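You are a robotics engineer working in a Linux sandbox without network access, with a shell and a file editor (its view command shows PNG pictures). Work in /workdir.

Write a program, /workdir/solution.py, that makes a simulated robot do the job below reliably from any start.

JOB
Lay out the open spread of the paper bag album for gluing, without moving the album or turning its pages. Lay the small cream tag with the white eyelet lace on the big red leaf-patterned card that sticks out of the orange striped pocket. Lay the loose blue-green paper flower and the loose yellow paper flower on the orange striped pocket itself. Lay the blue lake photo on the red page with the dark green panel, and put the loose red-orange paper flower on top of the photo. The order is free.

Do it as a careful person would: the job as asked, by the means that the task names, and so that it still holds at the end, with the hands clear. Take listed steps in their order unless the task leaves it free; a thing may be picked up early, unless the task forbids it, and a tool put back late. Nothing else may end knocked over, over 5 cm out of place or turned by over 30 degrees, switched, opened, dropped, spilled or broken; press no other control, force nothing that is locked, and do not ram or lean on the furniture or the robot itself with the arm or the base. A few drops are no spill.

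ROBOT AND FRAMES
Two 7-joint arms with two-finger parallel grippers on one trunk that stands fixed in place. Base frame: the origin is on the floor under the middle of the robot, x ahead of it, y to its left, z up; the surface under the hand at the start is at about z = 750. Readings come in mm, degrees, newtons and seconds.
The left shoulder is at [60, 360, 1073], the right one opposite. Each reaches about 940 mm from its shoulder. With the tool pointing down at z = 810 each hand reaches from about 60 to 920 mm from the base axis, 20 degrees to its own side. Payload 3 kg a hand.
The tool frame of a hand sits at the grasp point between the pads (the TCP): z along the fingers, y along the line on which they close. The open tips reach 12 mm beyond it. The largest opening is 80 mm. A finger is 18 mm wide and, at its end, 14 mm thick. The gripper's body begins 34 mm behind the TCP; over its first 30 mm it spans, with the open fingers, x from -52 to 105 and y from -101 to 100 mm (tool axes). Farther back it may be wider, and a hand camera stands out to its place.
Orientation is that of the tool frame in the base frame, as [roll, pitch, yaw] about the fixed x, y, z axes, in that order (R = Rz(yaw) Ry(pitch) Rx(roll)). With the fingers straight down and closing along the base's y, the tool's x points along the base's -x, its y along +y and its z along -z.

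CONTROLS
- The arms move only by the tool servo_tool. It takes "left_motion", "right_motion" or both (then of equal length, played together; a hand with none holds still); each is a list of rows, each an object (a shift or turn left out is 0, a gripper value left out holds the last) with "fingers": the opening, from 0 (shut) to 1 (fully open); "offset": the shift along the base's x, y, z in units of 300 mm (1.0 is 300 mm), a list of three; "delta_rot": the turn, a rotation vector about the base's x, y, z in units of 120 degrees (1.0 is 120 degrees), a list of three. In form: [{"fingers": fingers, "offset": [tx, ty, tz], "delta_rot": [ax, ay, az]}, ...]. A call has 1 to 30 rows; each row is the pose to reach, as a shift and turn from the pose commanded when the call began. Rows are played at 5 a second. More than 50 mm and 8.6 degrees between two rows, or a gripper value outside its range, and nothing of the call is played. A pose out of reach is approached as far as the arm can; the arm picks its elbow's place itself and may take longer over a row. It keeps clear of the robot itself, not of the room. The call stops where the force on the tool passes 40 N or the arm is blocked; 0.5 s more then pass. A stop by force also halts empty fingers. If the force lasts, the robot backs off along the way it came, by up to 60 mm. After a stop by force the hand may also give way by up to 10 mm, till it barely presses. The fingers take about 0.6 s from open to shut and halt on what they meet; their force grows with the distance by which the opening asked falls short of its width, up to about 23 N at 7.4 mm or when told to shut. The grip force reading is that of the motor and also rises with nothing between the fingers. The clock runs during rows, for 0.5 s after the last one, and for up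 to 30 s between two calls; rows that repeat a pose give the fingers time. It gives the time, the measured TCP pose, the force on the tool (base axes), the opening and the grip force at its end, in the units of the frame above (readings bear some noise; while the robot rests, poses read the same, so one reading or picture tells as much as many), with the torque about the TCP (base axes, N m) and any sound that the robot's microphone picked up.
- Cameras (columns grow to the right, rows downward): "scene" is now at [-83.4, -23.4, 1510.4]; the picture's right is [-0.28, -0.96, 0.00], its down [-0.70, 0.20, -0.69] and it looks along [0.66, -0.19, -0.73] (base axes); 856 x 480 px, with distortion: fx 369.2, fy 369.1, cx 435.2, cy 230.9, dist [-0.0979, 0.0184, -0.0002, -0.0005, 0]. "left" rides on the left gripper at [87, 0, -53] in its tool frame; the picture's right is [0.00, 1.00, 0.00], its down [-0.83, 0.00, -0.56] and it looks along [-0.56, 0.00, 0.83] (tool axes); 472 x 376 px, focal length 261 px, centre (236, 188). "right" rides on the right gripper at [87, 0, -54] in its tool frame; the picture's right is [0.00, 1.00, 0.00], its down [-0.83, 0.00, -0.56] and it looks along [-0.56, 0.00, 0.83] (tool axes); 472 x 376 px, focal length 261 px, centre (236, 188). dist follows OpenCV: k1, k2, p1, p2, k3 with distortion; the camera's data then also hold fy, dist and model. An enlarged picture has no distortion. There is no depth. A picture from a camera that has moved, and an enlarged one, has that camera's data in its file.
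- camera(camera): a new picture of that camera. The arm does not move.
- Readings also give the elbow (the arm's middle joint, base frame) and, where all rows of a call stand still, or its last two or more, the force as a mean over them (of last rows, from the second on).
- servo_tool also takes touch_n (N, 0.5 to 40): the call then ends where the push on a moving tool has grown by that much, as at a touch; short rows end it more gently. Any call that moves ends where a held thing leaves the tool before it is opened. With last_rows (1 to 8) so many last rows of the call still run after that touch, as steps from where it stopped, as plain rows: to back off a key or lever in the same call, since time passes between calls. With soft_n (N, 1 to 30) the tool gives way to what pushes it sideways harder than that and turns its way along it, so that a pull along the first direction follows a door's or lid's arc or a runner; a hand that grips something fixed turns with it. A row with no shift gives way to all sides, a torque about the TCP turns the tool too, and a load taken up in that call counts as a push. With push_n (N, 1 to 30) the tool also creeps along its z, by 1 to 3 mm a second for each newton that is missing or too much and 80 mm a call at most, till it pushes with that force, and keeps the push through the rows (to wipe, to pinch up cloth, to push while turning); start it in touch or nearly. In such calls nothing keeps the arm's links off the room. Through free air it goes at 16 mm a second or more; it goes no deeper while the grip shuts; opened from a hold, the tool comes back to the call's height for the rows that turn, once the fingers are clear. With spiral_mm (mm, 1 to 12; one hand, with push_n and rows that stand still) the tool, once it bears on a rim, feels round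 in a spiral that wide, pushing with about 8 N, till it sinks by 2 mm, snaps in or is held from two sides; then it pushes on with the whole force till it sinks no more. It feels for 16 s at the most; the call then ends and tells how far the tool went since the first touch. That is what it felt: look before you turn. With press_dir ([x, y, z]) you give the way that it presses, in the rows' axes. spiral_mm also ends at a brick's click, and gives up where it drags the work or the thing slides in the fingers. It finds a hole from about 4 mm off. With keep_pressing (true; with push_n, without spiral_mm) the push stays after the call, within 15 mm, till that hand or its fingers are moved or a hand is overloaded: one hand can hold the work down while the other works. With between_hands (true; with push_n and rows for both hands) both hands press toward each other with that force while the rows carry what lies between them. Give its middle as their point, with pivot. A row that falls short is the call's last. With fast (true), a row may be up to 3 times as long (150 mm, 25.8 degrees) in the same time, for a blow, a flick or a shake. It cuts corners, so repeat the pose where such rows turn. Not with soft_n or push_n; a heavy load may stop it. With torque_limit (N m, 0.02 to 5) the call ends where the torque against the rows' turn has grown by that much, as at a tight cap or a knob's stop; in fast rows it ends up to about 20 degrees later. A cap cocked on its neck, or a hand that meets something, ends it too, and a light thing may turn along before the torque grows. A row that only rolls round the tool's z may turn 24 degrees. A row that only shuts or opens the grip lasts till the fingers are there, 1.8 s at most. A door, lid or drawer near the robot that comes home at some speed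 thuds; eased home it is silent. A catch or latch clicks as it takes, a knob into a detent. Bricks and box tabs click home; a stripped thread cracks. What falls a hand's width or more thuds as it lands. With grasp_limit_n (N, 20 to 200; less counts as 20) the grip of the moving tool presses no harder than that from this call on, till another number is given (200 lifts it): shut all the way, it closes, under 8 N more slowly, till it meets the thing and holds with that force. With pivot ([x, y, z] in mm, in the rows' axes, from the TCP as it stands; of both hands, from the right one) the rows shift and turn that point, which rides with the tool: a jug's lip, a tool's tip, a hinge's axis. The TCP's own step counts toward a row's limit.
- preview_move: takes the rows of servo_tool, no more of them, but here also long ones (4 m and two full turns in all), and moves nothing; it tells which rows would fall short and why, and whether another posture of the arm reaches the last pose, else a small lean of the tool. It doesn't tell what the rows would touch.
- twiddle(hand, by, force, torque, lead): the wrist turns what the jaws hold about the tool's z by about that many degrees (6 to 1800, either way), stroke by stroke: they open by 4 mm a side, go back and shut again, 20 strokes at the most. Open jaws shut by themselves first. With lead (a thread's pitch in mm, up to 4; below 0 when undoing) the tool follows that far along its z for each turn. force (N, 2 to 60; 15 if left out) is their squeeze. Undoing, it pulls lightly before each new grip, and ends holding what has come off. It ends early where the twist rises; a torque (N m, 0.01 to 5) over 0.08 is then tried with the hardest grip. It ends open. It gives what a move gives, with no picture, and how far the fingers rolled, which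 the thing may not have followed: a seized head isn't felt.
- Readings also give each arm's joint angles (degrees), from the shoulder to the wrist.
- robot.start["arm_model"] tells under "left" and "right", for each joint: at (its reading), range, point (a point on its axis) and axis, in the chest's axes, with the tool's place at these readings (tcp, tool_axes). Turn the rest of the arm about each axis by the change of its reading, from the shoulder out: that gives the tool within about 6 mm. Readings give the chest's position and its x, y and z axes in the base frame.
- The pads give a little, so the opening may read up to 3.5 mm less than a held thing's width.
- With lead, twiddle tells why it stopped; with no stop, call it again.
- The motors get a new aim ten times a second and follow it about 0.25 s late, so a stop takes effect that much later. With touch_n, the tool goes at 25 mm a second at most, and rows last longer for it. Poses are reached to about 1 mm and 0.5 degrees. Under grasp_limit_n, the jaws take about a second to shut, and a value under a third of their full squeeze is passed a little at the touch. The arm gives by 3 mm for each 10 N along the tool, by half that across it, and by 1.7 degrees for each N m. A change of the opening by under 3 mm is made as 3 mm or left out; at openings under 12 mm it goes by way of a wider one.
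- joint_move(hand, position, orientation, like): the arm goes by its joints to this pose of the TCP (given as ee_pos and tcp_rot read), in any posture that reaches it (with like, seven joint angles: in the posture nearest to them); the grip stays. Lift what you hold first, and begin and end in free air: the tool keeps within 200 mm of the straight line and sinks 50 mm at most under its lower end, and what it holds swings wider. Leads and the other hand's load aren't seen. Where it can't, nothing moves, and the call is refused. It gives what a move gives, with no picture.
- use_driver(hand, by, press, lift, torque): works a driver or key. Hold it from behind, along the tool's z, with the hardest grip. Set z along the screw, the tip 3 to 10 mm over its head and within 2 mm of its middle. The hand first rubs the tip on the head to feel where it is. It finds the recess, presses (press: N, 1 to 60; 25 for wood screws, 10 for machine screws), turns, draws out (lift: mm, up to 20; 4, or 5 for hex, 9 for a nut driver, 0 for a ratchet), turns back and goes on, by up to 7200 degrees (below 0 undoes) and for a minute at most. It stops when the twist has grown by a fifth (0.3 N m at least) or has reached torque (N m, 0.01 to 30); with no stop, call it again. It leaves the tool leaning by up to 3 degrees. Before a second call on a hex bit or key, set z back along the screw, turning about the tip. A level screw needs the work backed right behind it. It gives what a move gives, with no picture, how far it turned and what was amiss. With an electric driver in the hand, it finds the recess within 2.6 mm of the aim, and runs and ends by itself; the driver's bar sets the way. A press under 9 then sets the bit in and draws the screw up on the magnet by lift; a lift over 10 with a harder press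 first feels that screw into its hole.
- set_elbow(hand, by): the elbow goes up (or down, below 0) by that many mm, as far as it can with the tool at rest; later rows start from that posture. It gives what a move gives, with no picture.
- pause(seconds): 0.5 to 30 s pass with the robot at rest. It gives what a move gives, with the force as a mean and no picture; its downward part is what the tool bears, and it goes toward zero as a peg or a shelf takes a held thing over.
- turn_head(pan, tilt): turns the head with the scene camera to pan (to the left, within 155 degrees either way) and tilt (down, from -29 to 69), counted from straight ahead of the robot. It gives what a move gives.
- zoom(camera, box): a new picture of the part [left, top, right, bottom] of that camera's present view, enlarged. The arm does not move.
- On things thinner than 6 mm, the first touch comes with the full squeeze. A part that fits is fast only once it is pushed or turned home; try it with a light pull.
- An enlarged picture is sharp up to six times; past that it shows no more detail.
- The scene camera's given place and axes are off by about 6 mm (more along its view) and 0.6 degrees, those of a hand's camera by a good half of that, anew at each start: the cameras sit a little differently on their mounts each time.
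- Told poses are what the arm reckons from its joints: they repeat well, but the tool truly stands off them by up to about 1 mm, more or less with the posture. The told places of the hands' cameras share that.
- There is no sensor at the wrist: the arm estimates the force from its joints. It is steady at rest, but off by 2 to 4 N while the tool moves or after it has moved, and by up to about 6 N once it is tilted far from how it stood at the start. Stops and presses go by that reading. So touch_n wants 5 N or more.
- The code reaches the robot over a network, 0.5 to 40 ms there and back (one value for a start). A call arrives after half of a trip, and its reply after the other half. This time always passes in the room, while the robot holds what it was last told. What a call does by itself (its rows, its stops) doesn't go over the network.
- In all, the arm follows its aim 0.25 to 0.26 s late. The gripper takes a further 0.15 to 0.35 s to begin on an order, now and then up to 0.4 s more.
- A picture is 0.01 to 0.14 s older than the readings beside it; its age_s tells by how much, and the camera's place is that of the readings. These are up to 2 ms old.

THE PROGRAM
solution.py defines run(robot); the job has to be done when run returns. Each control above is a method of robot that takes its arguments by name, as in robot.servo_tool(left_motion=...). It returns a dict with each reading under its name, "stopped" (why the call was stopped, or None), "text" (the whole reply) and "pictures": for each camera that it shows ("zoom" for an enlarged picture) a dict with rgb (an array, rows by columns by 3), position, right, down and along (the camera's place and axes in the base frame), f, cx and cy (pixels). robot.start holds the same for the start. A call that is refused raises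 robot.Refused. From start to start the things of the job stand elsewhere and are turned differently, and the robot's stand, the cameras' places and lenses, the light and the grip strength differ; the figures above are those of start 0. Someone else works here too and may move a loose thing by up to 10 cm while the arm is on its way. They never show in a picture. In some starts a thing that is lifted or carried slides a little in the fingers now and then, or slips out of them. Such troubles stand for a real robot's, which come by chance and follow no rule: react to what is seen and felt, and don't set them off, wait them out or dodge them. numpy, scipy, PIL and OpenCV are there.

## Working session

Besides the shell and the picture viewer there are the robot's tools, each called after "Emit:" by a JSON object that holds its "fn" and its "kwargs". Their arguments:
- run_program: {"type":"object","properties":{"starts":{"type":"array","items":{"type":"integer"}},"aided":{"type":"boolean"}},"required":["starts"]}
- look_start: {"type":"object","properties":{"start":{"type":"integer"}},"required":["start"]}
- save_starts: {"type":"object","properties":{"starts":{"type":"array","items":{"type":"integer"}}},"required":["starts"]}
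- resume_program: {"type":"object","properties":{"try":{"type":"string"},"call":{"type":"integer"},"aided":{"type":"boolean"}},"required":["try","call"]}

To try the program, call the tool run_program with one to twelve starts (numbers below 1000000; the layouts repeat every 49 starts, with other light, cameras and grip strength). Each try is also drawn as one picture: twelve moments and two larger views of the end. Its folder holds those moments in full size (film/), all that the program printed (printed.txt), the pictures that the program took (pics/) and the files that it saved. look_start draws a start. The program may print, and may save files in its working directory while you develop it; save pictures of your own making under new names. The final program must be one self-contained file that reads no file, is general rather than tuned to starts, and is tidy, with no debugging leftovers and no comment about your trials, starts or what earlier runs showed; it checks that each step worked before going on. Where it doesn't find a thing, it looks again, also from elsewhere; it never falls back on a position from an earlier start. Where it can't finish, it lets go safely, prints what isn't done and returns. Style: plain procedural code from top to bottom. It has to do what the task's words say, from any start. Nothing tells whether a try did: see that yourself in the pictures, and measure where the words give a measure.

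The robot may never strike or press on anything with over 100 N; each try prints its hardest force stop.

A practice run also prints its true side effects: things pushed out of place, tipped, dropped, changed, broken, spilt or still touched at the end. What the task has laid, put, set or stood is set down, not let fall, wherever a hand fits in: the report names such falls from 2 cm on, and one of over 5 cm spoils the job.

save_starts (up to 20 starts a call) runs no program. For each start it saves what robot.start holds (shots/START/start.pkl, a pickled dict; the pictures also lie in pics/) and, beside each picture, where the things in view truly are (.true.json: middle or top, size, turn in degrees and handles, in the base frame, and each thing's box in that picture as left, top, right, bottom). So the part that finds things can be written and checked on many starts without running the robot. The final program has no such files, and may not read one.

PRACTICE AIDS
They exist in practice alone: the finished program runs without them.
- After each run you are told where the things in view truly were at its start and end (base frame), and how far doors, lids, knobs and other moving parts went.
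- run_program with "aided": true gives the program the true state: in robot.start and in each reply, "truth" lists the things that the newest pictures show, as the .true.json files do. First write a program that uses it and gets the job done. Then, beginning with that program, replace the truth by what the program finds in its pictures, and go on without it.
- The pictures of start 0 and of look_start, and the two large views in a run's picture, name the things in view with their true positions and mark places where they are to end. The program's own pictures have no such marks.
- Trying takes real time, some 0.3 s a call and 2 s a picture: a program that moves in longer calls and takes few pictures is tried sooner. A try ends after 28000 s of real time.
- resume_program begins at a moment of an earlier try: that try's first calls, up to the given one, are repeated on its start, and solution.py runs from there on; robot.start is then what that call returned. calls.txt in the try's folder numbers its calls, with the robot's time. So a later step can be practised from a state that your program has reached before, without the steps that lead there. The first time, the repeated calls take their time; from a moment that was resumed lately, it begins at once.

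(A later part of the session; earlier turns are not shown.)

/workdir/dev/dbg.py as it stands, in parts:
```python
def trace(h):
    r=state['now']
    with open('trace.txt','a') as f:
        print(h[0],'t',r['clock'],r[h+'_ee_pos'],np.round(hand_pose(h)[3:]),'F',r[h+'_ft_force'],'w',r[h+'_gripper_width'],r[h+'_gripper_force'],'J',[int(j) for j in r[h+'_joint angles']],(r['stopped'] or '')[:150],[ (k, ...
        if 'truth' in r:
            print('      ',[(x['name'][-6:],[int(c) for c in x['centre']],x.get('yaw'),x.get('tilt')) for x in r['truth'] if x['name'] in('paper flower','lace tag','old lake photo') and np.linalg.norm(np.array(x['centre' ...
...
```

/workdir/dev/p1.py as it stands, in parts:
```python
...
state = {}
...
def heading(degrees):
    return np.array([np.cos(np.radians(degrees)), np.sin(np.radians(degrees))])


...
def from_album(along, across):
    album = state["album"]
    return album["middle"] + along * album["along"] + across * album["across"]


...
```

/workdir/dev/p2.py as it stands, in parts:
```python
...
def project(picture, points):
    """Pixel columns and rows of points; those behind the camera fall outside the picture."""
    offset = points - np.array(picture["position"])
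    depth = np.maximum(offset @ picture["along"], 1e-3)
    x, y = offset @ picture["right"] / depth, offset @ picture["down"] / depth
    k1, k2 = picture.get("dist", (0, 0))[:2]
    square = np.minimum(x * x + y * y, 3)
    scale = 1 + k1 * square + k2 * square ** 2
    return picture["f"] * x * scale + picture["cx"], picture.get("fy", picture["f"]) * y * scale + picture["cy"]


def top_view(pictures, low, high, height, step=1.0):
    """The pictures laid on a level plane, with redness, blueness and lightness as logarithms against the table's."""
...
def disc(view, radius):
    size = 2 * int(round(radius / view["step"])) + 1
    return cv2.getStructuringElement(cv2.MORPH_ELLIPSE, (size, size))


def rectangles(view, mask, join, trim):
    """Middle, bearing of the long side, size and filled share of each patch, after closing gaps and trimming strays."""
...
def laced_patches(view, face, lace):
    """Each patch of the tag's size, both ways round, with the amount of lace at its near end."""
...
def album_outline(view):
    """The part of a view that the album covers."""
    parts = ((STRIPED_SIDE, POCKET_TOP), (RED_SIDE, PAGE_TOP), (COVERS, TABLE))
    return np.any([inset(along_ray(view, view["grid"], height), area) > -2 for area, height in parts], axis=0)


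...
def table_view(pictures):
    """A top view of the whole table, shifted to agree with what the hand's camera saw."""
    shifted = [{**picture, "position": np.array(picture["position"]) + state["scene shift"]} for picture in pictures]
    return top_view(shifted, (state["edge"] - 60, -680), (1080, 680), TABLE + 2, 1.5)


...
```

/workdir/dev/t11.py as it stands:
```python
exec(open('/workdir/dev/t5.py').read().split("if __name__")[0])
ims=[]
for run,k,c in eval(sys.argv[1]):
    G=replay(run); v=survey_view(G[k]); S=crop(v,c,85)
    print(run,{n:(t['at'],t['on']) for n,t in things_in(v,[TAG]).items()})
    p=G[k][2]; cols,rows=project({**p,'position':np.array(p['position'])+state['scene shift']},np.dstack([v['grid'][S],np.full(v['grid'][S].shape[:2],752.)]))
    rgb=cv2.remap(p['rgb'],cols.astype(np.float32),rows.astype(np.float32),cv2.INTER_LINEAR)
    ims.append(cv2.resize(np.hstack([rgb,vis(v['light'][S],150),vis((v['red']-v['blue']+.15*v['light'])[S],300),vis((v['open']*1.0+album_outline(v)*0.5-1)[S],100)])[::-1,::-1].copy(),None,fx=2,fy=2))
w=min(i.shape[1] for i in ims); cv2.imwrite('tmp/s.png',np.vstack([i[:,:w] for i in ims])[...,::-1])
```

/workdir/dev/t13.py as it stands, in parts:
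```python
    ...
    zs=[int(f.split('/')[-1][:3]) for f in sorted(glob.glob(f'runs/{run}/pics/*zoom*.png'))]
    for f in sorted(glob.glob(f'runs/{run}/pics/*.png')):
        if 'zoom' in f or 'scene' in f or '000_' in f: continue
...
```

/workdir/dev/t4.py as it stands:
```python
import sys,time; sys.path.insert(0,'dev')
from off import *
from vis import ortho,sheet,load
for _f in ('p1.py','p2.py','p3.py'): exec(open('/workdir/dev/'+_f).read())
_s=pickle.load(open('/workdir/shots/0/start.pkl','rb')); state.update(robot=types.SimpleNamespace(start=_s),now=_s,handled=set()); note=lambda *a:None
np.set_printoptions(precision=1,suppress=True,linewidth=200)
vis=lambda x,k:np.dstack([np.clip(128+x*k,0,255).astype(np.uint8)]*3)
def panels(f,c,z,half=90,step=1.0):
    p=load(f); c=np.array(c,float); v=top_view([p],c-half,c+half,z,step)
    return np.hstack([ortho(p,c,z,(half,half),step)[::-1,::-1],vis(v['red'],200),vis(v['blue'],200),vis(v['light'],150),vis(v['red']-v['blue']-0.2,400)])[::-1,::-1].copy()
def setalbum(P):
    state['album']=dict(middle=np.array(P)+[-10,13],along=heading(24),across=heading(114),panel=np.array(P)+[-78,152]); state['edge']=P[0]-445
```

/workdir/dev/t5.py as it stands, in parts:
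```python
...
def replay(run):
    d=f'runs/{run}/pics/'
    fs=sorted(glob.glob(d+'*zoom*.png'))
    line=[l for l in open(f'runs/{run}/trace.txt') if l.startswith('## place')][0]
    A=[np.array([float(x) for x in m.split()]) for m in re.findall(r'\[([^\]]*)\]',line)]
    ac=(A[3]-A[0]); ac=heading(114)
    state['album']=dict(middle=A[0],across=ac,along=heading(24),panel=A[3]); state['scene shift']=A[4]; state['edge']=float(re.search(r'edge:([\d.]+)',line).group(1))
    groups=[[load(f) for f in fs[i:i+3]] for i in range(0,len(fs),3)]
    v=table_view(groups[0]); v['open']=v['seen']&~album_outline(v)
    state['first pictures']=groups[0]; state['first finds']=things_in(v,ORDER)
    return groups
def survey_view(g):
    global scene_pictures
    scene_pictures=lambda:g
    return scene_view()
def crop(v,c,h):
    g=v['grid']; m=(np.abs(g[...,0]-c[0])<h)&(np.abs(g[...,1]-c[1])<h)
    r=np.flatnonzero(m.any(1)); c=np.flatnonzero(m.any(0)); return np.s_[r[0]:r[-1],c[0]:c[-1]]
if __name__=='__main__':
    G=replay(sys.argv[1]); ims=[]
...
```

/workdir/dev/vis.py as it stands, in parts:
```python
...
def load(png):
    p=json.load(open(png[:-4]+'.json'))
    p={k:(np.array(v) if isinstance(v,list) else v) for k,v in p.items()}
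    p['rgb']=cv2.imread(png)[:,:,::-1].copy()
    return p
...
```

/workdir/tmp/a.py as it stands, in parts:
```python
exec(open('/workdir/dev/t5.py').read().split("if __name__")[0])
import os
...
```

```bash
cd /workdir && grep -n "##" runs/029_start116/trace.txt | sed -E 's/(blue-green|yellow|red-orange) flower:\{[^}]*\}//g; s/photo:\{[^}]*\}//g' | grep -E "tag|place|album" | cut -c1-200; echo; grep -n "##" runs/029_start98/trace.txt | sed -E 's/(blue-green|yellow|red-orange) flower:\{[^}]*\}//g; s/photo:\{[^}]*\}//g' | grep -E "tag|place|album" | cut -c1-200
```

```text
9:## place {album:{middle:[799.7 -22.2] across:[-0.4  0.9] along:[0.9 0.4] panel:[733.6 118.8]} edge:356.54 scene shift:[-19.7   1.7   0. ]}
28:## album {middle:[799.7 -20.3] across:[-0.4  0.9] along:[0.9 0.4] panel:[733.6 120.7]}
29:## survey {tag:{at:[ 488.4 -493.5] yaw:-41.19 score:1053.11 size:[57.9 40.9] lace:[ 446.7 -459.1] on:750.0}    }
33:## look {tag:{at:[ 500.  -485.1] yaw:-45.0 score:1060.3 size:[59.4 41. ] lace:[ 458.  -450.8]}}
36:## look {tag:{at:[ 503.3 -489.1] yaw:-41.63 score:1276.4 size:[56.5 42. ] lace:[ 460.4 -456. ]}}
61:## survey {    tag:{at:[ 706. -484.] yaw:-90.0 score:372.6 size:[67.5 36. ] lace:[ 726.8 -430. ] on:750.0}}
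65:## look {tag:{at:[ 737.7 -491.9] yaw:264.29 score:132.65 size:[71.7 41.7] lace:[ 726.4 -436.5]}}
68:## look {tag:{at:[ 735.2 -490.7] yaw:264.64 score:65.25 size:[70.6 41.6] lace:[ 731.7 -436.1]}}
81:## survey {    tag:{at:[ 740.2 -153.7] yaw:123.69 score:1040.96 size:[62.  40.8] lace:[ 776.3 -194.6] on:750.0}}
85:## look {tag:{at:[ 672.6 -146. ] yaw:123.02 score:1345.7 size:[58.1 47.4] lace:[ 699.3 -193.1]}}
88:## look {tag:None}
91:## look {tag:None}
94:## look {tag:None}
97:## survey {tag:{at:[ 760.5 -495.8] yaw:263.66 score:472.05 size:[71.4 37.8] lace:[ 782.6 -443.9] on:750.0}    }
129:## survey {tag:{at:[ 760.1 -495.9] yaw:264.29 score:462.83 size:[73.  38.2] lace:[ 782.5 -443.8] on:750.0}    }
161:## survey {tag:{at:[ 739.2 -147.9] yaw:121.61 score:1226.36 size:[83.  36.9] lace:[ 774.2 -189.8] on:750.0}    }
237:## survey {    tag:{at:[ 741.  -152.2] yaw:135.0 score:1078.42 size:[65.8 41.4] lace:[ 786.  -183.7] on:750.0}}
271:## survey {tag:{at:[ 759.8 -498.2] yaw:265.43 score:503.66 size:[75.4 38.1] lace:[ 780.1 -445.6] on:750.0}    }
275:## look {tag:{at:[ 724.7 -489.3] yaw:266.63 score:78.9 size:[69.8 45.8] lace:[ 721. -435.]}}
278:## look {tag:{at:[ 735.5 -492.6] yaw:264.64 score:52.65 size:[75.1 41.6] lace:[ 731.1 -438. ]}}
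281:## look {tag:None}
286:## look {tag:{at:[ 732.9 -491.5] yaw:266.05 score:141.55 size:[70.5 42.1] lace:[ 721.5 -436.6]}}
295:## survey {tag:{at:[ 760.  -496.6] yaw:265.24 score:442.13 size:[72.2 37.7] lace:[ 781.2 -444.2] on:750.0}    }
299:## look {tag:{at:[ 724.6 -490.4] yaw:262.87 score:66.0 size:[82.  46.3] lace:[ 729.1 -436.5]}}
302:## look {tag:{at:[ 733.  -492.9] yaw:266.31 score:133.65 size:[71.1 42.4] lace:[ 719.7 -437.9]}}
305:## look {tag:None}
310:## look {tag:{at:[ 662.9 -492.8] yaw:-82.87 score:131.2 size:[65.7 39.1] lace:[ 650.2 -440. ]}}
313:## look {tag:{at:[ 751.6 -492.3] yaw:265.33 score:297.25 size:[81.5 41.9] lace:[ 774.6 -440. ]}}
318:## survey {tag:{at:[ 760.  -495.8] yaw:264.81 score:436.28 size:[71.4 37.9] lace:[ 781.4 -443.5] on:750.0}    }
322:## look {tag:{at:[ 696.3 -648.4] yaw:268.45 score:760.9 size:[68.9 46.7] lace:[ 686.  -594.1]}}
325:## look {tag:None}
328:## look {tag:{at:[ 816.3 -536.9] yaw:0.0 score:487.05 size:[66. 37.] lace:[ 762.3 -555.9]}}
331:## look {tag:{at:[ 744.4 -458. ] yaw:87.14 score:352.15 size:[77.1 42.5] lace:[ 733.8 -511.5]}}
334:## look {tag:{at:[ 734.7 -452.1] yaw:84.17 score:634.75 size:[82.7 43. ] lace:[ 730.  -505.9]}}
337:## look {tag:{at:[ 664.4 -475.9] yaw:124.7 score:624.2 size:[53.6 37.4] lace:[ 710. -510.]}}
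342:## survey {tag:{at:[ 738.6 -147.7] yaw:119.36 score:1136.59 size:[82.  37.8] lace:[ 773.3 -190.1] on:750.0}    }
346:## look {tag:None}
349:## look {tag:None}
352:## look {tag:None}
355:## survey {tag:{at:[ 739.2 -147.3] yaw:119.05 score:1230.97 size:[83.9 37.2] lace:[ 772.5 -190.6] on:750.0}    }
359:## look {tag:None}
362:## look {tag:None}
365:## look {tag:None}
368:## survey {tag:{at:[ 738.8 -148.3] yaw:116.57 score:1072.69 size:[83.9 38.2] lace:[ 772.4 -191.9] on:750.0}    }
372:## look {tag:None}
375:## look {tag:None}
378:## look {tag:None}
385:## survey {    tag:{at:[ 739.6 -150.5] yaw:124.7 score:914.17 size:[58.6 35.6] lace:[ 780.9 -187.6] on:750.0}}
389:## look {tag:None}
392:## look {tag:None}
395:## look {tag:None}
398:## survey {tag:{at:[ 759.9 -501.3] yaw:264.81 score:613.69 size:[77.  38.2] lace:[ 779.8 -448.9] on:750.0}    }

9:## place {album:{middle:[797.1 -73. ] across:[-0.4  0.9] along:[0.9 0.4] panel:[729.   66.2]} edge:355.24 scene shift:[ -7.5 -17.2   0. ]}
28:## album {middle:[799.1 -72. ] across:[-0.4  0.9] along:[0.9 0.4] panel:[731.   67.2]}
29:## survey {tag:{at:[ 597.7 -432.5] yaw:0.0 score:983.25 size:[61.5 39. ] lace:[ 543.7 -434.7] on:750.0}    }
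33:## look {tag:{at:[ 694.7 -262.5] yaw:180.0 score:1084.45 size:[64. 38.] lace:[ 748.7 -269.7]}}
36:## look {tag:None}
39:## look {tag:{at:[ 738.4 -196.7] yaw:130.24 score:1526.25 size:[72.2 45.9] lace:[ 774.7 -236.7]}}
42:## look {tag:None}
45:## look {tag:None}
48:## look {tag:None}
51:## survey {tag:{at:[ 597.7 -432.5] yaw:0.0 score:983.25 size:[61.5 39. ] lace:[ 543.7 -434.7] on:750.0}    }
55:## look {tag:None}
58:## look {tag:{at:[ 599.7 -425.5] yaw:0.0 score:992.45 size:[60. 38.] lace:[ 545.7 -424.7]}}
61:## look {tag:None}
66:## look {tag:None}
69:## look {tag:{at:[ 599.7 -425.5] yaw:0.0 score:993.6 size:[60. 38.] lace:[ 545.7 -424.8]}}
88:## survey {tag:{at:[ 591.7 -431.8] yaw:0.0 score:764.1 size:[57.  40.5] lace:[ 537.7 -440. ] on:750.0}    }
120:## survey {tag:{at:[ 591.7 -431.8] yaw:0.0 score:747.34 size:[57.  40.5] lace:[ 537.7 -440.2] on:750.0}    }
152:## survey {tag:{at:[ 591.7 -431. ] yaw:0.0 score:760.84 size:[57. 39.] lace:[ 537.7 -440.5] on:750.0}    }
224:## survey {tag:{at:[ 592.2 -431.8] yaw:0.0 score:766.35 size:[57.  40.5] lace:[ 538.2 -440.5] on:750.0}    }
256:## survey {tag:{at:[ 592.2 -431.8] yaw:0.0 score:754.42 size:[57.  40.5] lace:[ 538.2 -440.2] on:750.0}    }
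260:## look {tag:{at:[ 598.3 -425.6] yaw:-3.18 score:913.25 size:[58.3 40.5] lace:[ 543.8 -433.3]}}
263:## look {tag:{at:[ 598.3 -425.6] yaw:0.0 score:938.4 size:[56. 42.] lace:[ 544.3 -433.4]}}
286:## survey {tag:{at:[ 842.5 -152. ] yaw:19.98 score:720.0 size:[65.2 42.4] lace:[ 792.8 -173.3] on:785.0}    }
```

```bash
cd /workdir && python3 dev/t11.py "[('029_start116',2,(838,-96)),('029_start116',3,(838,-96)),('029_start116',3,(745,-150)),('029_start116',3,(750,-490))]" && cp tmp/s.png tmp/s1.png; ls runs/029_start98/pics/*right.png | sed 's/.*\///' | tr '\n' ' '; sed -n 66,87p runs/029_start98/trace.txt | cut -c1-200
```

```text
029_start116 {'tag': (array([ 738.7, -148.8]), 750.0)}
029_start116 {}
029_start116 {}
029_start116 {}
000_right.png 010_right.png 021_right.png 023_right.png 031_right.png 033_right.png 036_right.png 038_right.png 041_right.png 043_right.png 050_right.png 052_right.png 055_right.png 058_right.png 060_right.png 079_right.png 081_right.png 102_right.png 104_right.png 173_right.png 175_right.png 194_right.png 196_right.png ## look {tag:None}
r t 70.5 [599.7, -425.4, 930.0] [43. -0.  0.] F [-1.4, -0.2, -0.5] w 46.0 0.0 J [-10, 10, 3, 127, -1, 41, -49]  
       []
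## look {tag:{at:[ 599.7 -425.5] yaw:0.0 score:993.6 size:[60. 38.] lace:[ 545.7 -424.8]}}
r t 73.0 [545.5, -424.4, 791.6] [0. 0. 0.] F [-0.5, 0.5, 1.3] w 46.0 0.1 J [-3, 22, -3, 138, 4, 19, -10]  
       [('ce tag', [601, -426, 751], 179.0, 0)]
r t 74.1 [546.5, -424.8, 769.1] [-0. -0. -0.] F [-0.5, -0.5, 1.4] w 46.0 0.0 J [-3, 26, -3, 137, 4, 16, -10]  
       [('ce tag', [601, -426, 751], 179.0, 0)]
r t 78.6 [545.0, -425.3, 762.2] [-0. -0. -0.] F [-0.6, 0.3, 0.0] w 46.0 0.0 J [-4, 27, -2, 137, 4, 15, -11] stopped in row 20 (right hand): the force on the tool changed by as much as was asked; the c
       [('ce tag', [601, -426, 751], 179.0, 0)]
r t 79.3 [546.2, -425.2, 762.1] [ 0.  0. -0.] F [-0.3, 0.7, 0.8] w 46.0 0.0 J [-4, 27, -2, 136, 4, 16, -11]  
       [('ce tag', [601, -426, 751], 179.0, 0)]
r t 80.2 [546.1, -424.5, 763.1] [ 0. -0.  0.] F [1.2, -0.6, 2.3] w 44.6 0.1 J [-4, 27, -2, 136, 4, 16, -11] stopped in row 1 (right hand): the force on the tool passed its limit at 40 N (the readings 
       [('ce tag', [600, -424, 751], 177.0, 0)]
r t 82.4 [546.0, -424.4, 762.7] [ 0.  0. -0.] F [0.0, -0.8, 5.0] w 44.6 0.1 J [-4, 27, -2, 136, 4, 16, -11]  
       [('ce tag', [600, -424, 751], 177.0, 0)]
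r t 83.8 [546.0, -424.3, 762.9] [ 0. -0. -0.] F [1.0, 0.0, 3.1] w 49.6 0.0 J [-3, 27, -2, 136, 4, 16, -11]  
       [('ce tag', [599, -425, 751], 178.0, 0)]
r t 85.5 [545.9, -424.7, 897.9] [ 0. -0.  0.] F [-0.5, -0.7, 0.9] w 49.7 0.1 J [-2, 6, -5, 139, 1, 34, -8]  
       []
r t 87.3 [399.1, -540.1, 1020.0] [-25.   0.   0.] F [-1.1, 0.2, 0.5] w 49.7 0.0 J [-27, -25, 0, 152, 0, 52, -2]  
       []
```

View /workdir/tmp/s1.png

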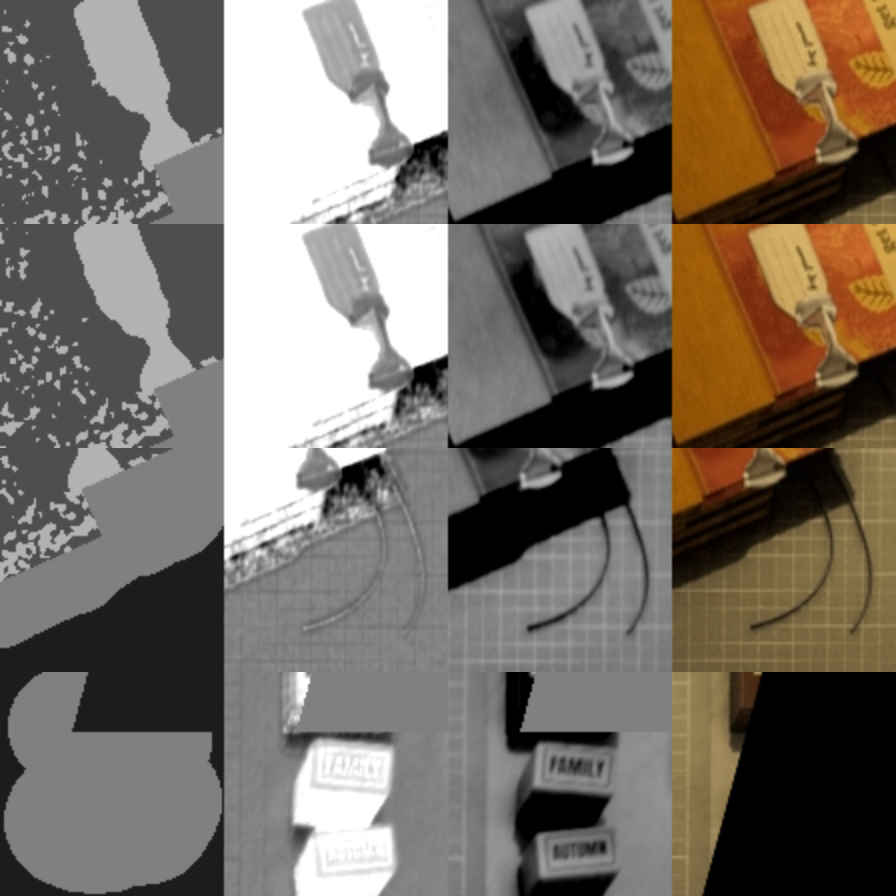

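```bash
cd /workdir && cat > dev/t17.py <<'E'
# features of all tag candidates on the table, true and false
exec(open('/workdir/dev/t5.py').read().split("if __name__")[0])
import os
cv2.setNumThreads(1)
def cands(view):
    step, album = view["step"], album_outline(view); view['open']=view['open']&~album
    light = cv2.GaussianBlur(view["light"], (0, 0), 1.2 / step)
    cream = cv2.GaussianBlur(view["red"] - view["blue"], (0, 0), 1.2 / step) + 0.15 * light
    pale = view["open"] & (view["light"] > -0.7) & (cream < 0.5)
    ripple = cv2.GaussianBlur(np.abs(view["light"] - cv2.GaussianBlur(view["light"], (0, 0), 2.5 / step)), (0, 0), 2.5 / step)
    lace = (ripple > 0.025) & (cream < 0.12) & view["open"]
    pleats = cv2.morphologyEx(lace.astype(np.uint8), cv2.MORPH_CLOSE, disc(view, 2))
    pleats = cv2.morphologyEx(pleats, cv2.MORPH_OPEN, disc(view, 7)) > 0
    w = (pleats + 0.15 * lace) * step ** 2
    out=[]
    for m,(share, contrast) in enumerate(((0, 0.125), (0.5, 0.14), (0.5, 0.085),(0.5,0.11))):
        raised = cv2.morphologyEx(cream + share * light, cv2.MORPH_TOPHAT, disc(view, 28)) > contrast
        for c in laced_patches(view, raised & ((cream > -0.02) | (share == 0)) & pale, w):
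            back, side = (c['at'] - view["grid"]) @ heading(c['yaw']), (view["grid"] - c['at']) @ heading(c['yaw'] + 90)
            R=lambda b0,b1,s0,s1:(back>b0)&(back<b1)&(side>s0)&(side<s1)
            M=lambda a,r:float(a[r].mean()) if r.any() else 0.
            body,la=R(-32,10,-16,16),R(30,66,-12,12); fl=[R(35,66,26,36),R(35,66,-36,-26)]; bf=[R(-32,10,25,32),R(-32,10,-32,-25),R(-50,-43,-16,16)]
            out.append(dict(m=m,at=c['at'],yaw=c['yaw'],score=c['score'],size=c['size'],lace=M(pleats,la),flank=[M(pleats,f) for f in fl],rip=M(ripple,la),ripf=[M(ripple,f) for f in fl],ripb=M(ripple,body),
              ripbf=[M(ripple,f) for f in bf],lightl=M(light,la),lightb=M(light,body),lightf=[M(light,f) for f in bf],creamb=M(cream,body),creaml=M(cream,la),creamf=[M(cream,f) for f in bf],dark=M(light<-0.9,R(-50,75,-32,32))))
    return out
runs=[r for r in sorted(os.listdir('runs')) if r>'019' and r[:3] not in('025','021','022','026','027')][int(sys.argv[1])::2]
A=[]
for run in runs:
    state['handled']=set(); G=replay(run)
    T=open(f'runs/{run}/trace.txt').read()
    ms=re.findall(r"\('ce tag', \[(\d+), (-?\d+), (75\d)\], (-?[\d.]+), 0\)",T)
    if not ms: true=(601,-426,0)
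    else: true=(float(ms[0][0]),float(ms[0][1]),float(ms[0][3])+180)
    for k in (0,1):
        for c in cands(table_view(G[k])): A.append(dict(c,run=run,pic=f'scene{k}',true=true))
    for f in sorted(glob.glob(f'runs/{run}/pics/*.png')):
        if 'zoom' in f or 'scene' in f or '000_' in f: continue
        p=load(f); e=np.array(p['position']); a=np.array(p['along'])
        if a[2]>-0.6: continue
        c0=(e+a*(751-e[2])/a[2])[:2]
        try: v=top_view([p],c0-190,c0+190,751)
        except Trouble: continue
        for c in cands(v): A.append(dict(c,run=run,pic=f.split('/')[-1],true=true,z=e[2]))
pickle.dump(A,open(f'tmp/cands{sys.argv[1]}.pkl','wb')); print(len(A))
E
time (OMP_NUM_THREADS=1 python3 dev/t17.py 0 & OMP_NUM_THREADS=1 python3 dev/t17.py 1; wait)
```

```text
2046
2056
real	2m35.120s
user	5m0.057s
sys	0m6.413s
```

```bash
cd /workdir && cat > dev/t18.py <<'E'
import pickle,numpy as np
A=pickle.load(open('tmp/cands0.pkl','rb'))+pickle.load(open('tmp/cands1.pkl','rb'))
for c in A:
    d=np.hypot(c['at'][0]-c['true'][0],c['at'][1]-c['true'][1]); dy=abs((c['yaw']-c['true'][2]+180)%360-180)
    c['ok']=d<32 and dy<25; c['flip']=d<45 and dy>150; c['sc']=c['pic'].startswith('scene'); c['low']=c.get('z',999)<880
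F=dict(score=lambda c:c['score'],lace=lambda c:c['lace'],flankmin=lambda c:min(c['flank']),flankmean=lambda c:np.mean(c['flank']),diff=lambda c:c['lace']-np.mean(c['flank']),rip=lambda c:c['rip'],ratio=lambda c:c['rip']/(np.mean(c['ripf'])+1e-3),
 ripbf=lambda c:np.median(c['ripbf']),ripb=lambda c:c['ripb'],lightl=lambda c:c['lightl'],dl=lambda c:c['lightb']-np.median(c['lightf']),dc=lambda c:c['creamb']-np.median(c['creamf']),creamb=lambda c:c['creamb'],creaml=lambda c:c['creaml'],dark=lambda c:c['dark'])
if __name__=='__main__':
  for nm,sel in(('scene',lambda c:c['sc']),('hand high',lambda c:not c['sc'] and not c['low'])):
    T=[c for c in A if sel(c) and c['ok']]; N=[c for c in A if sel(c) and not c['ok'] and not c['flip'] and c['score']>=300]
    print(nm,len(T),len(N),[sum(c['m']==m for c in T) for m in range(4)],[sum(c['m']==m for c in N) for m in range(4)])
    for k,f in F.items(): print(f'  {k:10}',np.round(np.percentile([f(c) for c in T],[0,2,10,50,90,98,100]),2),'|',np.round(np.percentile([f(c) for c in N],[0,10,50,90,100]),2))
E
python3 dev/t18.py
```

```text
scene 341 256 [84, 86, 85, 86] [0, 52, 100, 104]
  score      [ 965.81  975.49  993.6  1033.09 1093.95 1311.19 1383.41] | [ 301.5   325.63  473.68  964.46 1390.61]
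  lace       [0.77 0.9  0.95 1.   1.   1.   1.  ] | [0.   0.   0.23 0.66 0.99]
  flankmin   [0. 0. 0. 0. 0. 0. 0.] | [0.   0.   0.   0.71 1.  ]
  flankmean  [0.   0.   0.   0.   0.   0.13 0.17] | [0.   0.08 0.35 0.82 1.  ]
  diff       [0.6  0.86 0.93 0.99 1.   1.   1.  ] | [-1.   -0.62 -0.09  0.27  0.9 ]
  rip        [0.06 0.06 0.06 0.1  0.13 0.15 0.16] | [0.   0.02 0.03 0.06 0.11]
  ratio      [ 1.89  2.41  8.71 15.27 27.95 35.5  36.96] | [0.07 0.29 0.6  1.09 7.84]
  ripbf      [0.   0.   0.   0.01 0.01 0.01 0.01] | [0.   0.03 0.07 0.09 0.12]
  ripb       [0.03 0.03 0.04 0.04 0.05 0.05 0.06] | [0.01 0.02 0.03 0.1  0.11]
  lightl     [-0.27 -0.24 -0.15 -0.06  0.01  0.04  0.06] | [-1.03 -0.17 -0.    0.02  0.06]
  dl         [0.06 0.06 0.09 0.12 0.16 0.18 0.19] | [-0.1   0.03  0.47  0.92  1.01]
  dc         [0.12 0.15 0.2  0.21 0.23 0.24 0.24] | [-0.09 -0.03  0.01  0.37  0.42]
  creamb     [0.12 0.14 0.2  0.21 0.23 0.25 0.25] | [-0.   -0.    0.    0.37  0.4 ]
  creaml     [-0.06 -0.06 -0.04 -0.02 -0.01  0.    0.01] | [-0.12 -0.01  0.    0.04  0.12]
  dark       [0. 0. 0. 0. 0. 0. 0.] | [0.   0.09 0.12 0.19 0.22]
hand high 383 258 [92, 92, 102, 97] [5, 71, 95, 87]
  score      [   0.      0.    190.8  1051.1  1276.62 1344.53 1428.55] | [ 301.    346.22  607.88 1266.07 1708.1 ]
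  lace       [0.  0.  0.1 1.  1.  1.  1. ] | [0.   0.   0.44 0.88 1.  ]
  flankmin   [0. 0. 0. 0. 0. 0. 0.] | [0.   0.   0.   0.6  0.99]
  flankmean  [0.   0.   0.   0.   0.33 0.49 0.5 ] | [0.   0.06 0.38 0.78 1.  ]
  diff       [0.  0.  0.1 1.  1.  1.  1. ] | [-1.   -0.43  0.02  0.53  0.92]
  rip        [0.   0.   0.03 0.07 0.14 0.17 0.18] | [0.   0.02 0.03 0.1  0.17]
  ratio      [ 0.    0.26  1.96 11.72 32.43 37.49 42.72] | [ 0.07  0.35  0.77  2.18 24.65]
  ripbf      [0.   0.   0.   0.01 0.01 0.01 0.03] | [0.   0.02 0.06 0.1  0.13]
  ripb       [0.02 0.03 0.03 0.04 0.05 0.06 0.07] | [0.01 0.01 0.02 0.08 0.14]
  lightl     [-0.76 -0.25 -0.11  0.02  0.1   0.13  0.16] | [-1.97 -0.66 -0.05  0.04  0.12]
  dl         [0.06 0.07 0.11 0.16 0.18 0.2  0.23] | [-0.16  0.    0.21  0.53  1.32]
  dc         [0.04 0.07 0.19 0.21 0.23 0.23 0.24] | [-0.42 -0.04  0.01  0.09  0.46]
  creamb     [0.04 0.07 0.19 0.21 0.22 0.23 0.26] | [-0.    0.    0.01  0.06  0.46]
  creaml     [-0.1  -0.05 -0.03 -0.01  0.01  0.04  0.14] | [-0.3  -0.06  0.    0.05  0.26]
  dark       [0.   0.   0.   0.   0.   0.08 0.19] | [0.   0.03 0.09 0.25 0.38]
```

```bash
cd /workdir && cat > tmp/a.py <<'E'
exec(open('dev/t18.py').read().split("if __name__")[0])
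N=[c for c in A if not c['ok'] and not c['flip']]; T=[c for c in A if c['ok'] and c['score']>=400]
def rep(nm,f):
    S=[c for c in N if f(c)]
    print(nm,'false',len(S),'true lost',[(c['run'][4:],c['pic'][:7],c['m']) for c in T if not f(c)][:14])
    return S
a=lambda c:c['score']>=400 and .03<c['creamb']<.31
rep('cream',a)
b=lambda c:a(c) and (c['m']==0 or np.median(c['ripbf'])<.022)
for c in rep('both',b): print('   ',c['run'],c['pic'],c['m'],c['at'].round(),round(c['yaw']),c['true'],int(c['score']),c['size'].round(),round(c['creamb'],2),np.round(c['ripbf'],3),round(c['dark'],2),int(c.get('z',0)))
E
python3 tmp/a.py
```

```text
cream false 112 true lost [('start98', '196_rig', 2)]
both false 51 true lost [('start3', '032_rig', 1), ('start3', '032_rig', 2), ('start3', '032_rig', 3), ('start7', '032_rig', 1), ('start7', '032_rig', 2), ('start7', '032_rig', 3), ('start12', '033_rig', 1), ('start12', '033_rig', 2), ('start12', '033_rig', 3), ('start21', '033_rig', 1), ('start21', '033_rig', 2), ('start21', '033_rig', 3), ('start18', '033_rig', 1), ('start18', '033_rig', 2)]
    019_start6 047_right.png 0 [447. -58.] -45 (452.0, -77.0, 287.0) 1193 [53. 38.] 0.19 [0.007 0.057 0.027] 0.0 844
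    020_start3 032_right.png 2 [ 531. -295.] -15 (443.0, -278.0, 312.0) 618 [54. 35.] 0.05 [0.014 0.007 0.026] 0.09 844
    020_start3 172_left.png 2 [630. -89.] 0 (443.0, -278.0, 312.0) 823 [59. 44.] 0.05 [0.063 0.016 0.   ] 0.09 844
    020_start7 scene0 2 [697. 639.] 191 (472.0, -440.0, 322.0) 924 [53. 39.] 0.17 [0.003 0.111 0.006] 0.21 0
    023_start16 055_left.png 2 [613. -48.] 0 (456.0, -281.0, 91.0) 631 [61. 41.] 0.05 [0.007 0.028 0.   ] 0.09 844
    023_start21 056_right.png 2 [415. -92.] 185 (468.0, -409.0, 338.0) 778 [70. 42.] 0.03 [0.013 0.015 0.041] 0.01 843
    023_start21 056_right.png 2 [ 589. -178.] -11 (468.0, -409.0, 338.0) 453 [68. 39.] 0.05 [0.039 0.006 0.   ] 0.02 843
    023_start21 174_left.png 2 [ 630. -169.] -15 (468.0, -409.0, 338.0) 671 [65. 36.] 0.04 [0.008 0.049 0.   ] 0.04 845
    024_start13 057_right.png 3 [681. 317.] 56 (434.0, -259.0, 339.0) 404 [71. 39.] 0.26 [0.002 0.031 0.   ] 0.0 844
    024_start13 153_left.png 3 [ 620. -145.] 0 (434.0, -259.0, 339.0) 954 [54. 46.] 0.04 [0.063 0.01  0.   ] 0.09 845
    024_start18 033_right.png 2 [ 592. -409.] 0 (498.0, -485.0, 319.0) 464 [72. 42.] 0.05 [0.009 0.033 0.   ] 0.02 843
    024_start18 033_right.png 2 [ 594. -488.] -9 (498.0, -485.0, 319.0) 690 [57. 36.] 0.05 [0.015 0.005 0.   ] 0.11 843
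    024_start18 033_right.png 3 [ 592. -410.] 0 (498.0, -485.0, 319.0) 493 [58. 39.] 0.05 [0.012 0.027 0.   ] 0.03 843
    024_start24 059_right.png 0 [771. 326.] 48 (392.0, -371.0, 93.0) 444 [68. 46.] 0.12 [0.019 0.107 0.012] 0.12 933
    024_start24 059_right.png 2 [768. 324.] 47 (392.0, -371.0, 93.0) 408 [58. 43.] 0.13 [0.017 0.108 0.014] 0.11 933
    024_start24 059_right.png 3 [767. 321.] 47 (392.0, -371.0, 93.0) 447 [54. 40.] 0.13 [0.018 0.107 0.014] 0.13 933
    024_start24 061_right.png 2 [730. 189.] 24 (392.0, -371.0, 93.0) 737 [61. 41.] 0.04 [0.005 0.022 0.002] 0.13 843
    024_start24 184_right.png 1 [477. -83.] 187 (392.0, -371.0, 93.0) 470 [56. 41.] 0.04 [0.037 0.022 0.015] 0.05 843
    024_start24 184_right.png 3 [476. -82.] 187 (392.0, -371.0, 93.0) 502 [58. 42.] 0.04 [0.037 0.022 0.015] 0.05 843
    024_start26 scene0 2 [679. 578.] 184 (451.0, -347.0, 175.0) 559 [54. 40.] 0.22 [0.004 0.113 0.008] 0.18 0
    024_start26 scene1 2 [679. 579.] 187 (451.0, -347.0, 175.0) 648 [54. 41.] 0.23 [0.003 0.118 0.006] 0.19 0
    024_start26 scene1 3 [679. 578.] 184 (451.0, -347.0, 175.0) 563 [54. 40.] 0.23 [0.004 0.115 0.007] 0.18 0
    028_start102 032_right.png 2 [ 616. -134.] -18 (527.0, -117.0, 316.0) 884 [66. 36.] 0.06 [0.012 0.005 0.008] 0.03 844
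    028_start102 183_left.png 2 [667. -80.] 0 (527.0, -117.0, 316.0) 663 [61. 38.] 0.04 [0.019 0.021 0.   ] 0.05 844
    028_start109 scene0 3 [ 740. -537.] 104 (358.0, -389.0, 294.0) 965 [65. 47.] 0.06 [0.039 0.019 0.009] 0.06 0
    028_start99 227_left.png 2 [675. -84.] 0 (531.0, -369.0, 20.0) 779 [57. 41.] 0.05 [0.071 0.014 0.   ] 0.11 845
    029_start111 032_right.png 3 [ 520. -154.] 21 (434.0, -259.0, 339.0) 545 [62. 36.] 0.05 [0.006 0.023 0.   ] 0.02 844
    029_start111 151_left.png 2 [ 621. -138.] -7 (434.0, -259.0, 339.0) 641 [64. 41.] 0.05 [0.027 0.013 0.   ] 0.06 844
    029_start98 scene0 2 [691. 552.] 194 (601.0, -426.0, 359.0) 904 [53. 40.] 0.11 [0.002 0.117 0.005] 0.18 0
    029_start98 033_right.png 3 [ 617. -198.] -69 (601.0, -426.0, 359.0) 752 [61. 39.] 0.05 [0.018 0.01  0.009] 0.0 932
    029_start98 033_right.png 3 [ 623. -212.] 111 (601.0, -426.0, 359.0) 488 [61. 39.] 0.06 [0.012 0.021 0.01 ] 0.0 932
    029_start98 050_right.png 1 [ 694. -263.] 180 (601.0, -426.0, 359.0) 1035 [62. 37.] 0.04 [0.073 0.    0.014] 0.19 933
    020_start2 scene0 2 [700. 546.] 184 (497.0, -121.0, 72.0) 695 [55. 42.] 0.21 [0.003 0.109 0.004] 0.16 0
    020_start2 scene0 3 [701. 545.] 184 (497.0, -121.0, 72.0) 679 [54. 40.] 0.21 [0.003 0.107 0.006] 0.16 0
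    020_start2 scene1 2 [701. 547.] 191 (497.0, -121.0, 72.0) 822 [54. 40.] 0.21 [0.003 0.109 0.005] 0.19 0
    020_start5 scene0 1 [ 751. -567.] 109 (467.0, -392.0, 153.0) 955 [70. 46.] 0.04 [0.046 0.021 0.018] 0.05 0
    020_start5 032_right.png 1 [ 438. -390.] 96 (467.0, -392.0, 153.0) 1075 [66. 46.] 0.19 [0.008 0.088 0.009] 0.07 844
    020_start5 032_right.png 3 [ 438. -390.] 96 (467.0, -392.0, 153.0) 1087 [67. 46.] 0.19 [0.008 0.088 0.009] 0.07 844
    023_start19 scene0 2 [639. 608.] 184 (501.0, -78.0, 173.0) 600 [56. 41.] 0.15 [0.005 0.111 0.007] 0.13 0
    023_start19 scene1 2 [639. 607.] 184 (501.0, -78.0, 173.0) 640 [54. 40.] 0.1 [0.005 0.115 0.008] 0.14 0
    024_start17 033_right.png 2 [ 487. -344.] 212 (566.0, -312.0, 37.0) 984 [70. 44.] 0.05 [0.02  0.039 0.008] 0.02 844
    024_start17 033_right.png 3 [ 488. -343.] 211 (566.0, -312.0, 37.0) 1031 [68. 43.] 0.05 [0.021 0.04  0.009] 0.02 844
    024_start28 157_right.png 2 [ 778. -412.] -27 (634.0, -148.0, 8.0) 1347 [67. 36.] 0.05 [0.017 0.006 0.085] 0.0 842
    028_start100 033_right.png 3 [404. -74.] -65 (497.0, -121.0, 72.0) 439 [78. 40.] 0.05 [0.045 0.011 0.015] 0.01 843
    028_start98 scene1 2 [698. 567.] 191 (601, -426, 0) 565 [54. 39.] 0.11 [0.002 0.116 0.006] 0.16 0
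    029_start110 079_right.png 2 [ 586. -459.] -40 (510.0, -10.0, 349.0) 456 [73. 37.] 0.04 [0.028 0.002 0.02 ] 0.01 842
    029_start114 055_left.png 2 [614. -57.] 0 (456.0, -281.0, 91.0) 679 [55. 45.] 0.05 [0.007 0.029 0.   ] 0.11 845
    029_start116 111_right.png 2 [ 693. -326.] -23 (497.0, -485.0, 319.0) 1039 [59. 35.] 0.06 [0.026 0.002 0.   ] 0.0 842
    029_start116 244_right.png 0 [ 886. -757.] 0 (497.0, -485.0, 319.0) 467 [54. 38.] 0.09 [0.08  0.012 0.063] 0.1 983
    029_start116 246_right.png 2 [ 845. -469.] 90 (497.0, -485.0, 319.0) 989 [69. 37.] 0.04 [0.006 0.01  0.06 ] 0.06 933
    029_start116 246_right.png 3 [ 845. -469.] 88 (497.0, -485.0, 319.0) 1057 [69. 37.] 0.04 [0.007 0.01  0.058] 0.07 933
```

```bash
cd /workdir && cat > tmp/a.py <<'E'
exec(open('dev/t18.py').read().split("if __name__")[0])
A=[c for c in A if not c['low'] and c['m'] in(1,2)]
N=[c for c in A if not c['ok'] and not c['flip']]; T=[c for c in A if c['ok'] and c['score']>=400]
def rep(nm,f):
    S=[c for c in N if f(c)]
    print(nm,'false',len(S),'true lost',len([c for c in T if not f(c)]),'of',len(T),[(c['run'][4:],c['pic'][:7],c['m']) for c in T if not f(c)][:8])
    return S
a=lambda c:c['score']>=400 and .03<c['creamb']<.31
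rep('cream',a)
rep('dark',lambda c:c['score']>=400 and c['dark']<.02)
rep('diff',lambda c:c['score']>=400 and F['diff'](c)>.6)
rep('cream+dark',lambda c:a(c) and c['dark']<.02)
rep('cream+diff',lambda c:a(c) and F['diff'](c)>.6)
rep('cream+700',lambda c:a(c) and c['score']>700)
for c in rep('cream+dark+diff',lambda c:a(c) and c['dark']<.02 and F['diff'](c)>.6): print('   ',c['run'],c['pic'],c['m'],c['at'].round(),round(c['yaw']),c['true'],int(c['score']),c['size'].round(),round(c['creamb'],2),np.round(c['ripbf'],3),round(c['dark'],2),int(c.get('z',0)))
for c in rep('cream+dark+800',lambda c:a(c) and c['dark']<.02 and c['score']>800): print('   ',c['run'],c['pic'],c['m'],c['at'].round(),round(c['yaw']),c['true'],int(c['score']),c['size'].round(),round(c['creamb'],2),np.round(c['ripbf'],3),round(c['dark'],2),int(c.get('z',0)))
print([(c['run'],c['pic'],c['m'],round(c['creamb'],2),int(c['score'])) for c in T if 'start98' in c['run']])
E
python3 tmp/a.py
```

```text
cream false 23 true lost 0 of 334 []
dark false 9 true lost 13 of 334 [('start6', '023_rig', 1), ('start6', '023_rig', 2), ('start10', '020_rig', 1), ('start10', '020_rig', 2), ('start24', '031_rig', 1), ('start24', '031_rig', 2), ('start24', '036_rig', 1), ('start19', '020_rig', 1)]
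diff false 16 true lost 23 of 334 [('start6', '023_rig', 1), ('start6', '023_rig', 2), ('start6', '030_rig', 1), ('start6', '030_rig', 2), ('start6', '044_rig', 1), ('start6', '044_rig', 2), ('start6', '058_rig', 1), ('start6', '058_rig', 2)]
cream+dark false 2 true lost 13 of 334 [('start6', '023_rig', 1), ('start6', '023_rig', 2), ('start10', '020_rig', 1), ('start10', '020_rig', 2), ('start24', '031_rig', 1), ('start24', '031_rig', 2), ('start24', '036_rig', 1), ('start19', '020_rig', 1)]
cream+diff false 0 true lost 23 of 334 [('start6', '023_rig', 1), ('start6', '023_rig', 2), ('start6', '030_rig', 1), ('start6', '030_rig', 2), ('start6', '044_rig', 1), ('start6', '044_rig', 2), ('start6', '058_rig', 1), ('start6', '058_rig', 2)]
cream+700 false 13 true lost 2 of 334 [('start110', '017_lef', 1), ('start110', '017_lef', 2)]
cream+dark+diff false 0 true lost 27 of 334 [('start6', '023_rig', 1), ('start6', '023_rig', 2), ('start6', '030_rig', 1), ('start6', '030_rig', 2), ('start6', '044_rig', 1), ('start6', '044_rig', 2), ('start6', '058_rig', 1), ('start6', '058_rig', 2)]
cream+dark+800 false 1 true lost 19 of 334 [('start6', '023_rig', 1), ('start6', '023_rig', 2), ('start10', '020_rig', 1), ('start10', '020_rig', 2), ('start12', '017_lef', 1), ('start12', '017_lef', 2), ('start24', '031_rig', 1), ('start24', '031_rig', 2)]
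    029_start116 072_right.png 1 [ 673. -145.] 119 (497.0, -485.0, 319.0) 1363 [66. 48.] 0.04 [0.024 0.096 0.018] 0.0 932
[('029_start98', 'scene0', 1, 0.12, 972), ('029_start98', 'scene0', 2, 0.12, 972), ('029_start98', 'scene1', 1, 0.15, 975), ('029_start98', 'scene1', 2, 0.15, 975), ('029_start98', '031_right.png', 2, 0.04, 1062), ('029_start98', '052_right.png', 1, 0.07, 1040), ('029_start98', '052_right.png', 2, 0.07, 1043), ('029_start98', '060_right.png', 1, 0.07, 1030), ('029_start98', '060_right.png', 2, 0.07, 1031), ('029_start98', '194_right.png', 2, 0.04, 908), ('028_start98', 'scene0', 1, 0.12, 965), ('028_start98', 'scene0', 2, 0.12, 965), ('028_start98', 'scene1', 1, 0.15, 986), ('028_start98', 'scene1', 2, 0.15, 986), ('028_start98', '030_right.png', 2, 0.06, 1053), ('028_start98', '038_right.png', 2, 0.05, 1047), ('028_start98', '180_right.png', 2, 0.05, 1052), ('028_start98', '188_right.png', 2, 0.06, 1052), ('028_start98', '195_right.png', 2, 0.08, 1040)]
```

```bash
cd /workdir && cat > tmp/a.py <<'E'
exec(open('/workdir/dev/t5.py').read().split("if __name__")[0])
import os
for run in [r for r in sorted(os.listdir('runs')) if r>'028']:
  G=replay(run)
  for k in ((2,3,4) if '116' in run else (-1,)):
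    view=survey_view(G[k]); step, album = view["step"], album_outline(view)
    cream = cv2.GaussianBlur(view["red"] - view["blue"] + 0.15 * view["light"], (0, 0), 1.2 / step)
    face=view["open"]&album&(view['light']>-.35)&(cream<.5)&(cream>-.1)
    S=crop(view,from_album(0,-90)+[30,0],100)
    print(run,k,[[(r['size'].round().tolist(),round(r['filled'],2)) for r in rectangles(view,face,4,t)] for t in(10,15,17)],'cream',np.percentile(cream[S][(view['open']&album&(view['light']>-.2)&(cream<.6))[S]],[10,50,90]).round(2) if face.any() else '')
E
python3 tmp/a.py 2>&1 | sed 's/np.float64//g'
```

```text
028_start100 -1 [[([79.0, 41.0], (0.88))], [([72.0, 41.0], (0.89))], [([70.0, 41.0], (0.89))]] cream [-0.4  0.1  0.3]
028_start102 -1 [[([90.0, 41.0], (0.88))], [([81.0, 41.0], (0.88))], [([78.0, 41.0], (0.88))]] cream [-0.5  0.1  0.3]
028_start104 -1 [[([79.0, 41.0], (0.92))], [([78.0, 41.0], (0.89))], [([78.0, 41.0], (0.88))]] cream [-0.4  0.1  0.3]
028_start105 -1 [[([60.0, 41.0], (0.95))], [([60.0, 41.0], (0.9))], [([60.0, 41.0], (0.9))]] cream [-0.3  0.   0.2]
028_start107 -1 [[([88.0, 40.0], (0.86))], [([77.0, 40.0], (0.88))], [([75.0, 40.0], (0.88))]] cream [-0.4  0.1  0.3]
028_start109 -1 [[([84.0, 42.0], (0.89))], [([78.0, 40.0], (0.91))], [([75.0, 40.0], (0.92))]] cream [-0.4  0.1  0.3]
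028_start98 -1 [[], [], []] cream [-0.4  0.3  0.5]
028_start99 -1 [[([64.0, 41.0], (0.94))], [([64.0, 41.0], (0.91))], [([63.0, 40.0], (0.89))]] cream [-0.1  0.1  0.2]
029_start110 -1 [[([76.0, 41.0], (0.89))], [([74.0, 41.0], (0.89))], [([73.0, 41.0], (0.88))]] cream [-0.5  0.1  0.3]
029_start111 -1 [[([85.0, 40.0], (0.88))], [([77.0, 40.0], (0.89))], [([74.0, 40.0], (0.89))]] cream [-0.4  0.1  0.3]
029_start112 -1 [[([87.0, 41.0], (0.86))], [([77.0, 41.0], (0.89))], [([74.0, 41.0], (0.88))]] cream [-0.4  0.1  0.3]
029_start113 -1 [[([79.0, 41.0], (0.9))], [([77.0, 41.0], (0.89))], [([77.0, 41.0], (0.89))]] cream [-0.4  0.1  0.3]
029_start114 -1 [[([86.0, 41.0], (0.87))], [([73.0, 41.0], (0.89))], [([71.0, 41.0], (0.89))]] cream [-0.5  0.1  0.3]
029_start115 -1 [[([86.0, 41.0], (0.85))], [([73.0, 41.0], (0.88))], [([70.0, 41.0], (0.87))]] cream [-0.4  0.1  0.3]
029_start116 2 [[([89.0, 43.0], (0.88))], [([85.0, 43.0], (0.88))], [([80.0, 43.0], (0.87))]] cream [-0.   0.1  0.3]
029_start116 3 [[([89.0, 43.0], (0.88))], [([85.0, 43.0], (0.88))], [([80.0, 43.0], (0.87))]] cream [-0.   0.1  0.3]
029_start116 4 [[([89.0, 43.0], (0.89))], [([85.0, 43.0], (0.88))], [([80.0, 43.0], (0.87))]] cream [-0.   0.1  0.3]
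029_start98 -1 [[([66.0, 42.0], (0.93))], [([65.0, 42.0], (0.9))], [([65.0, 42.0], (0.88))]] cream [-0.1  0.   0.2]
```

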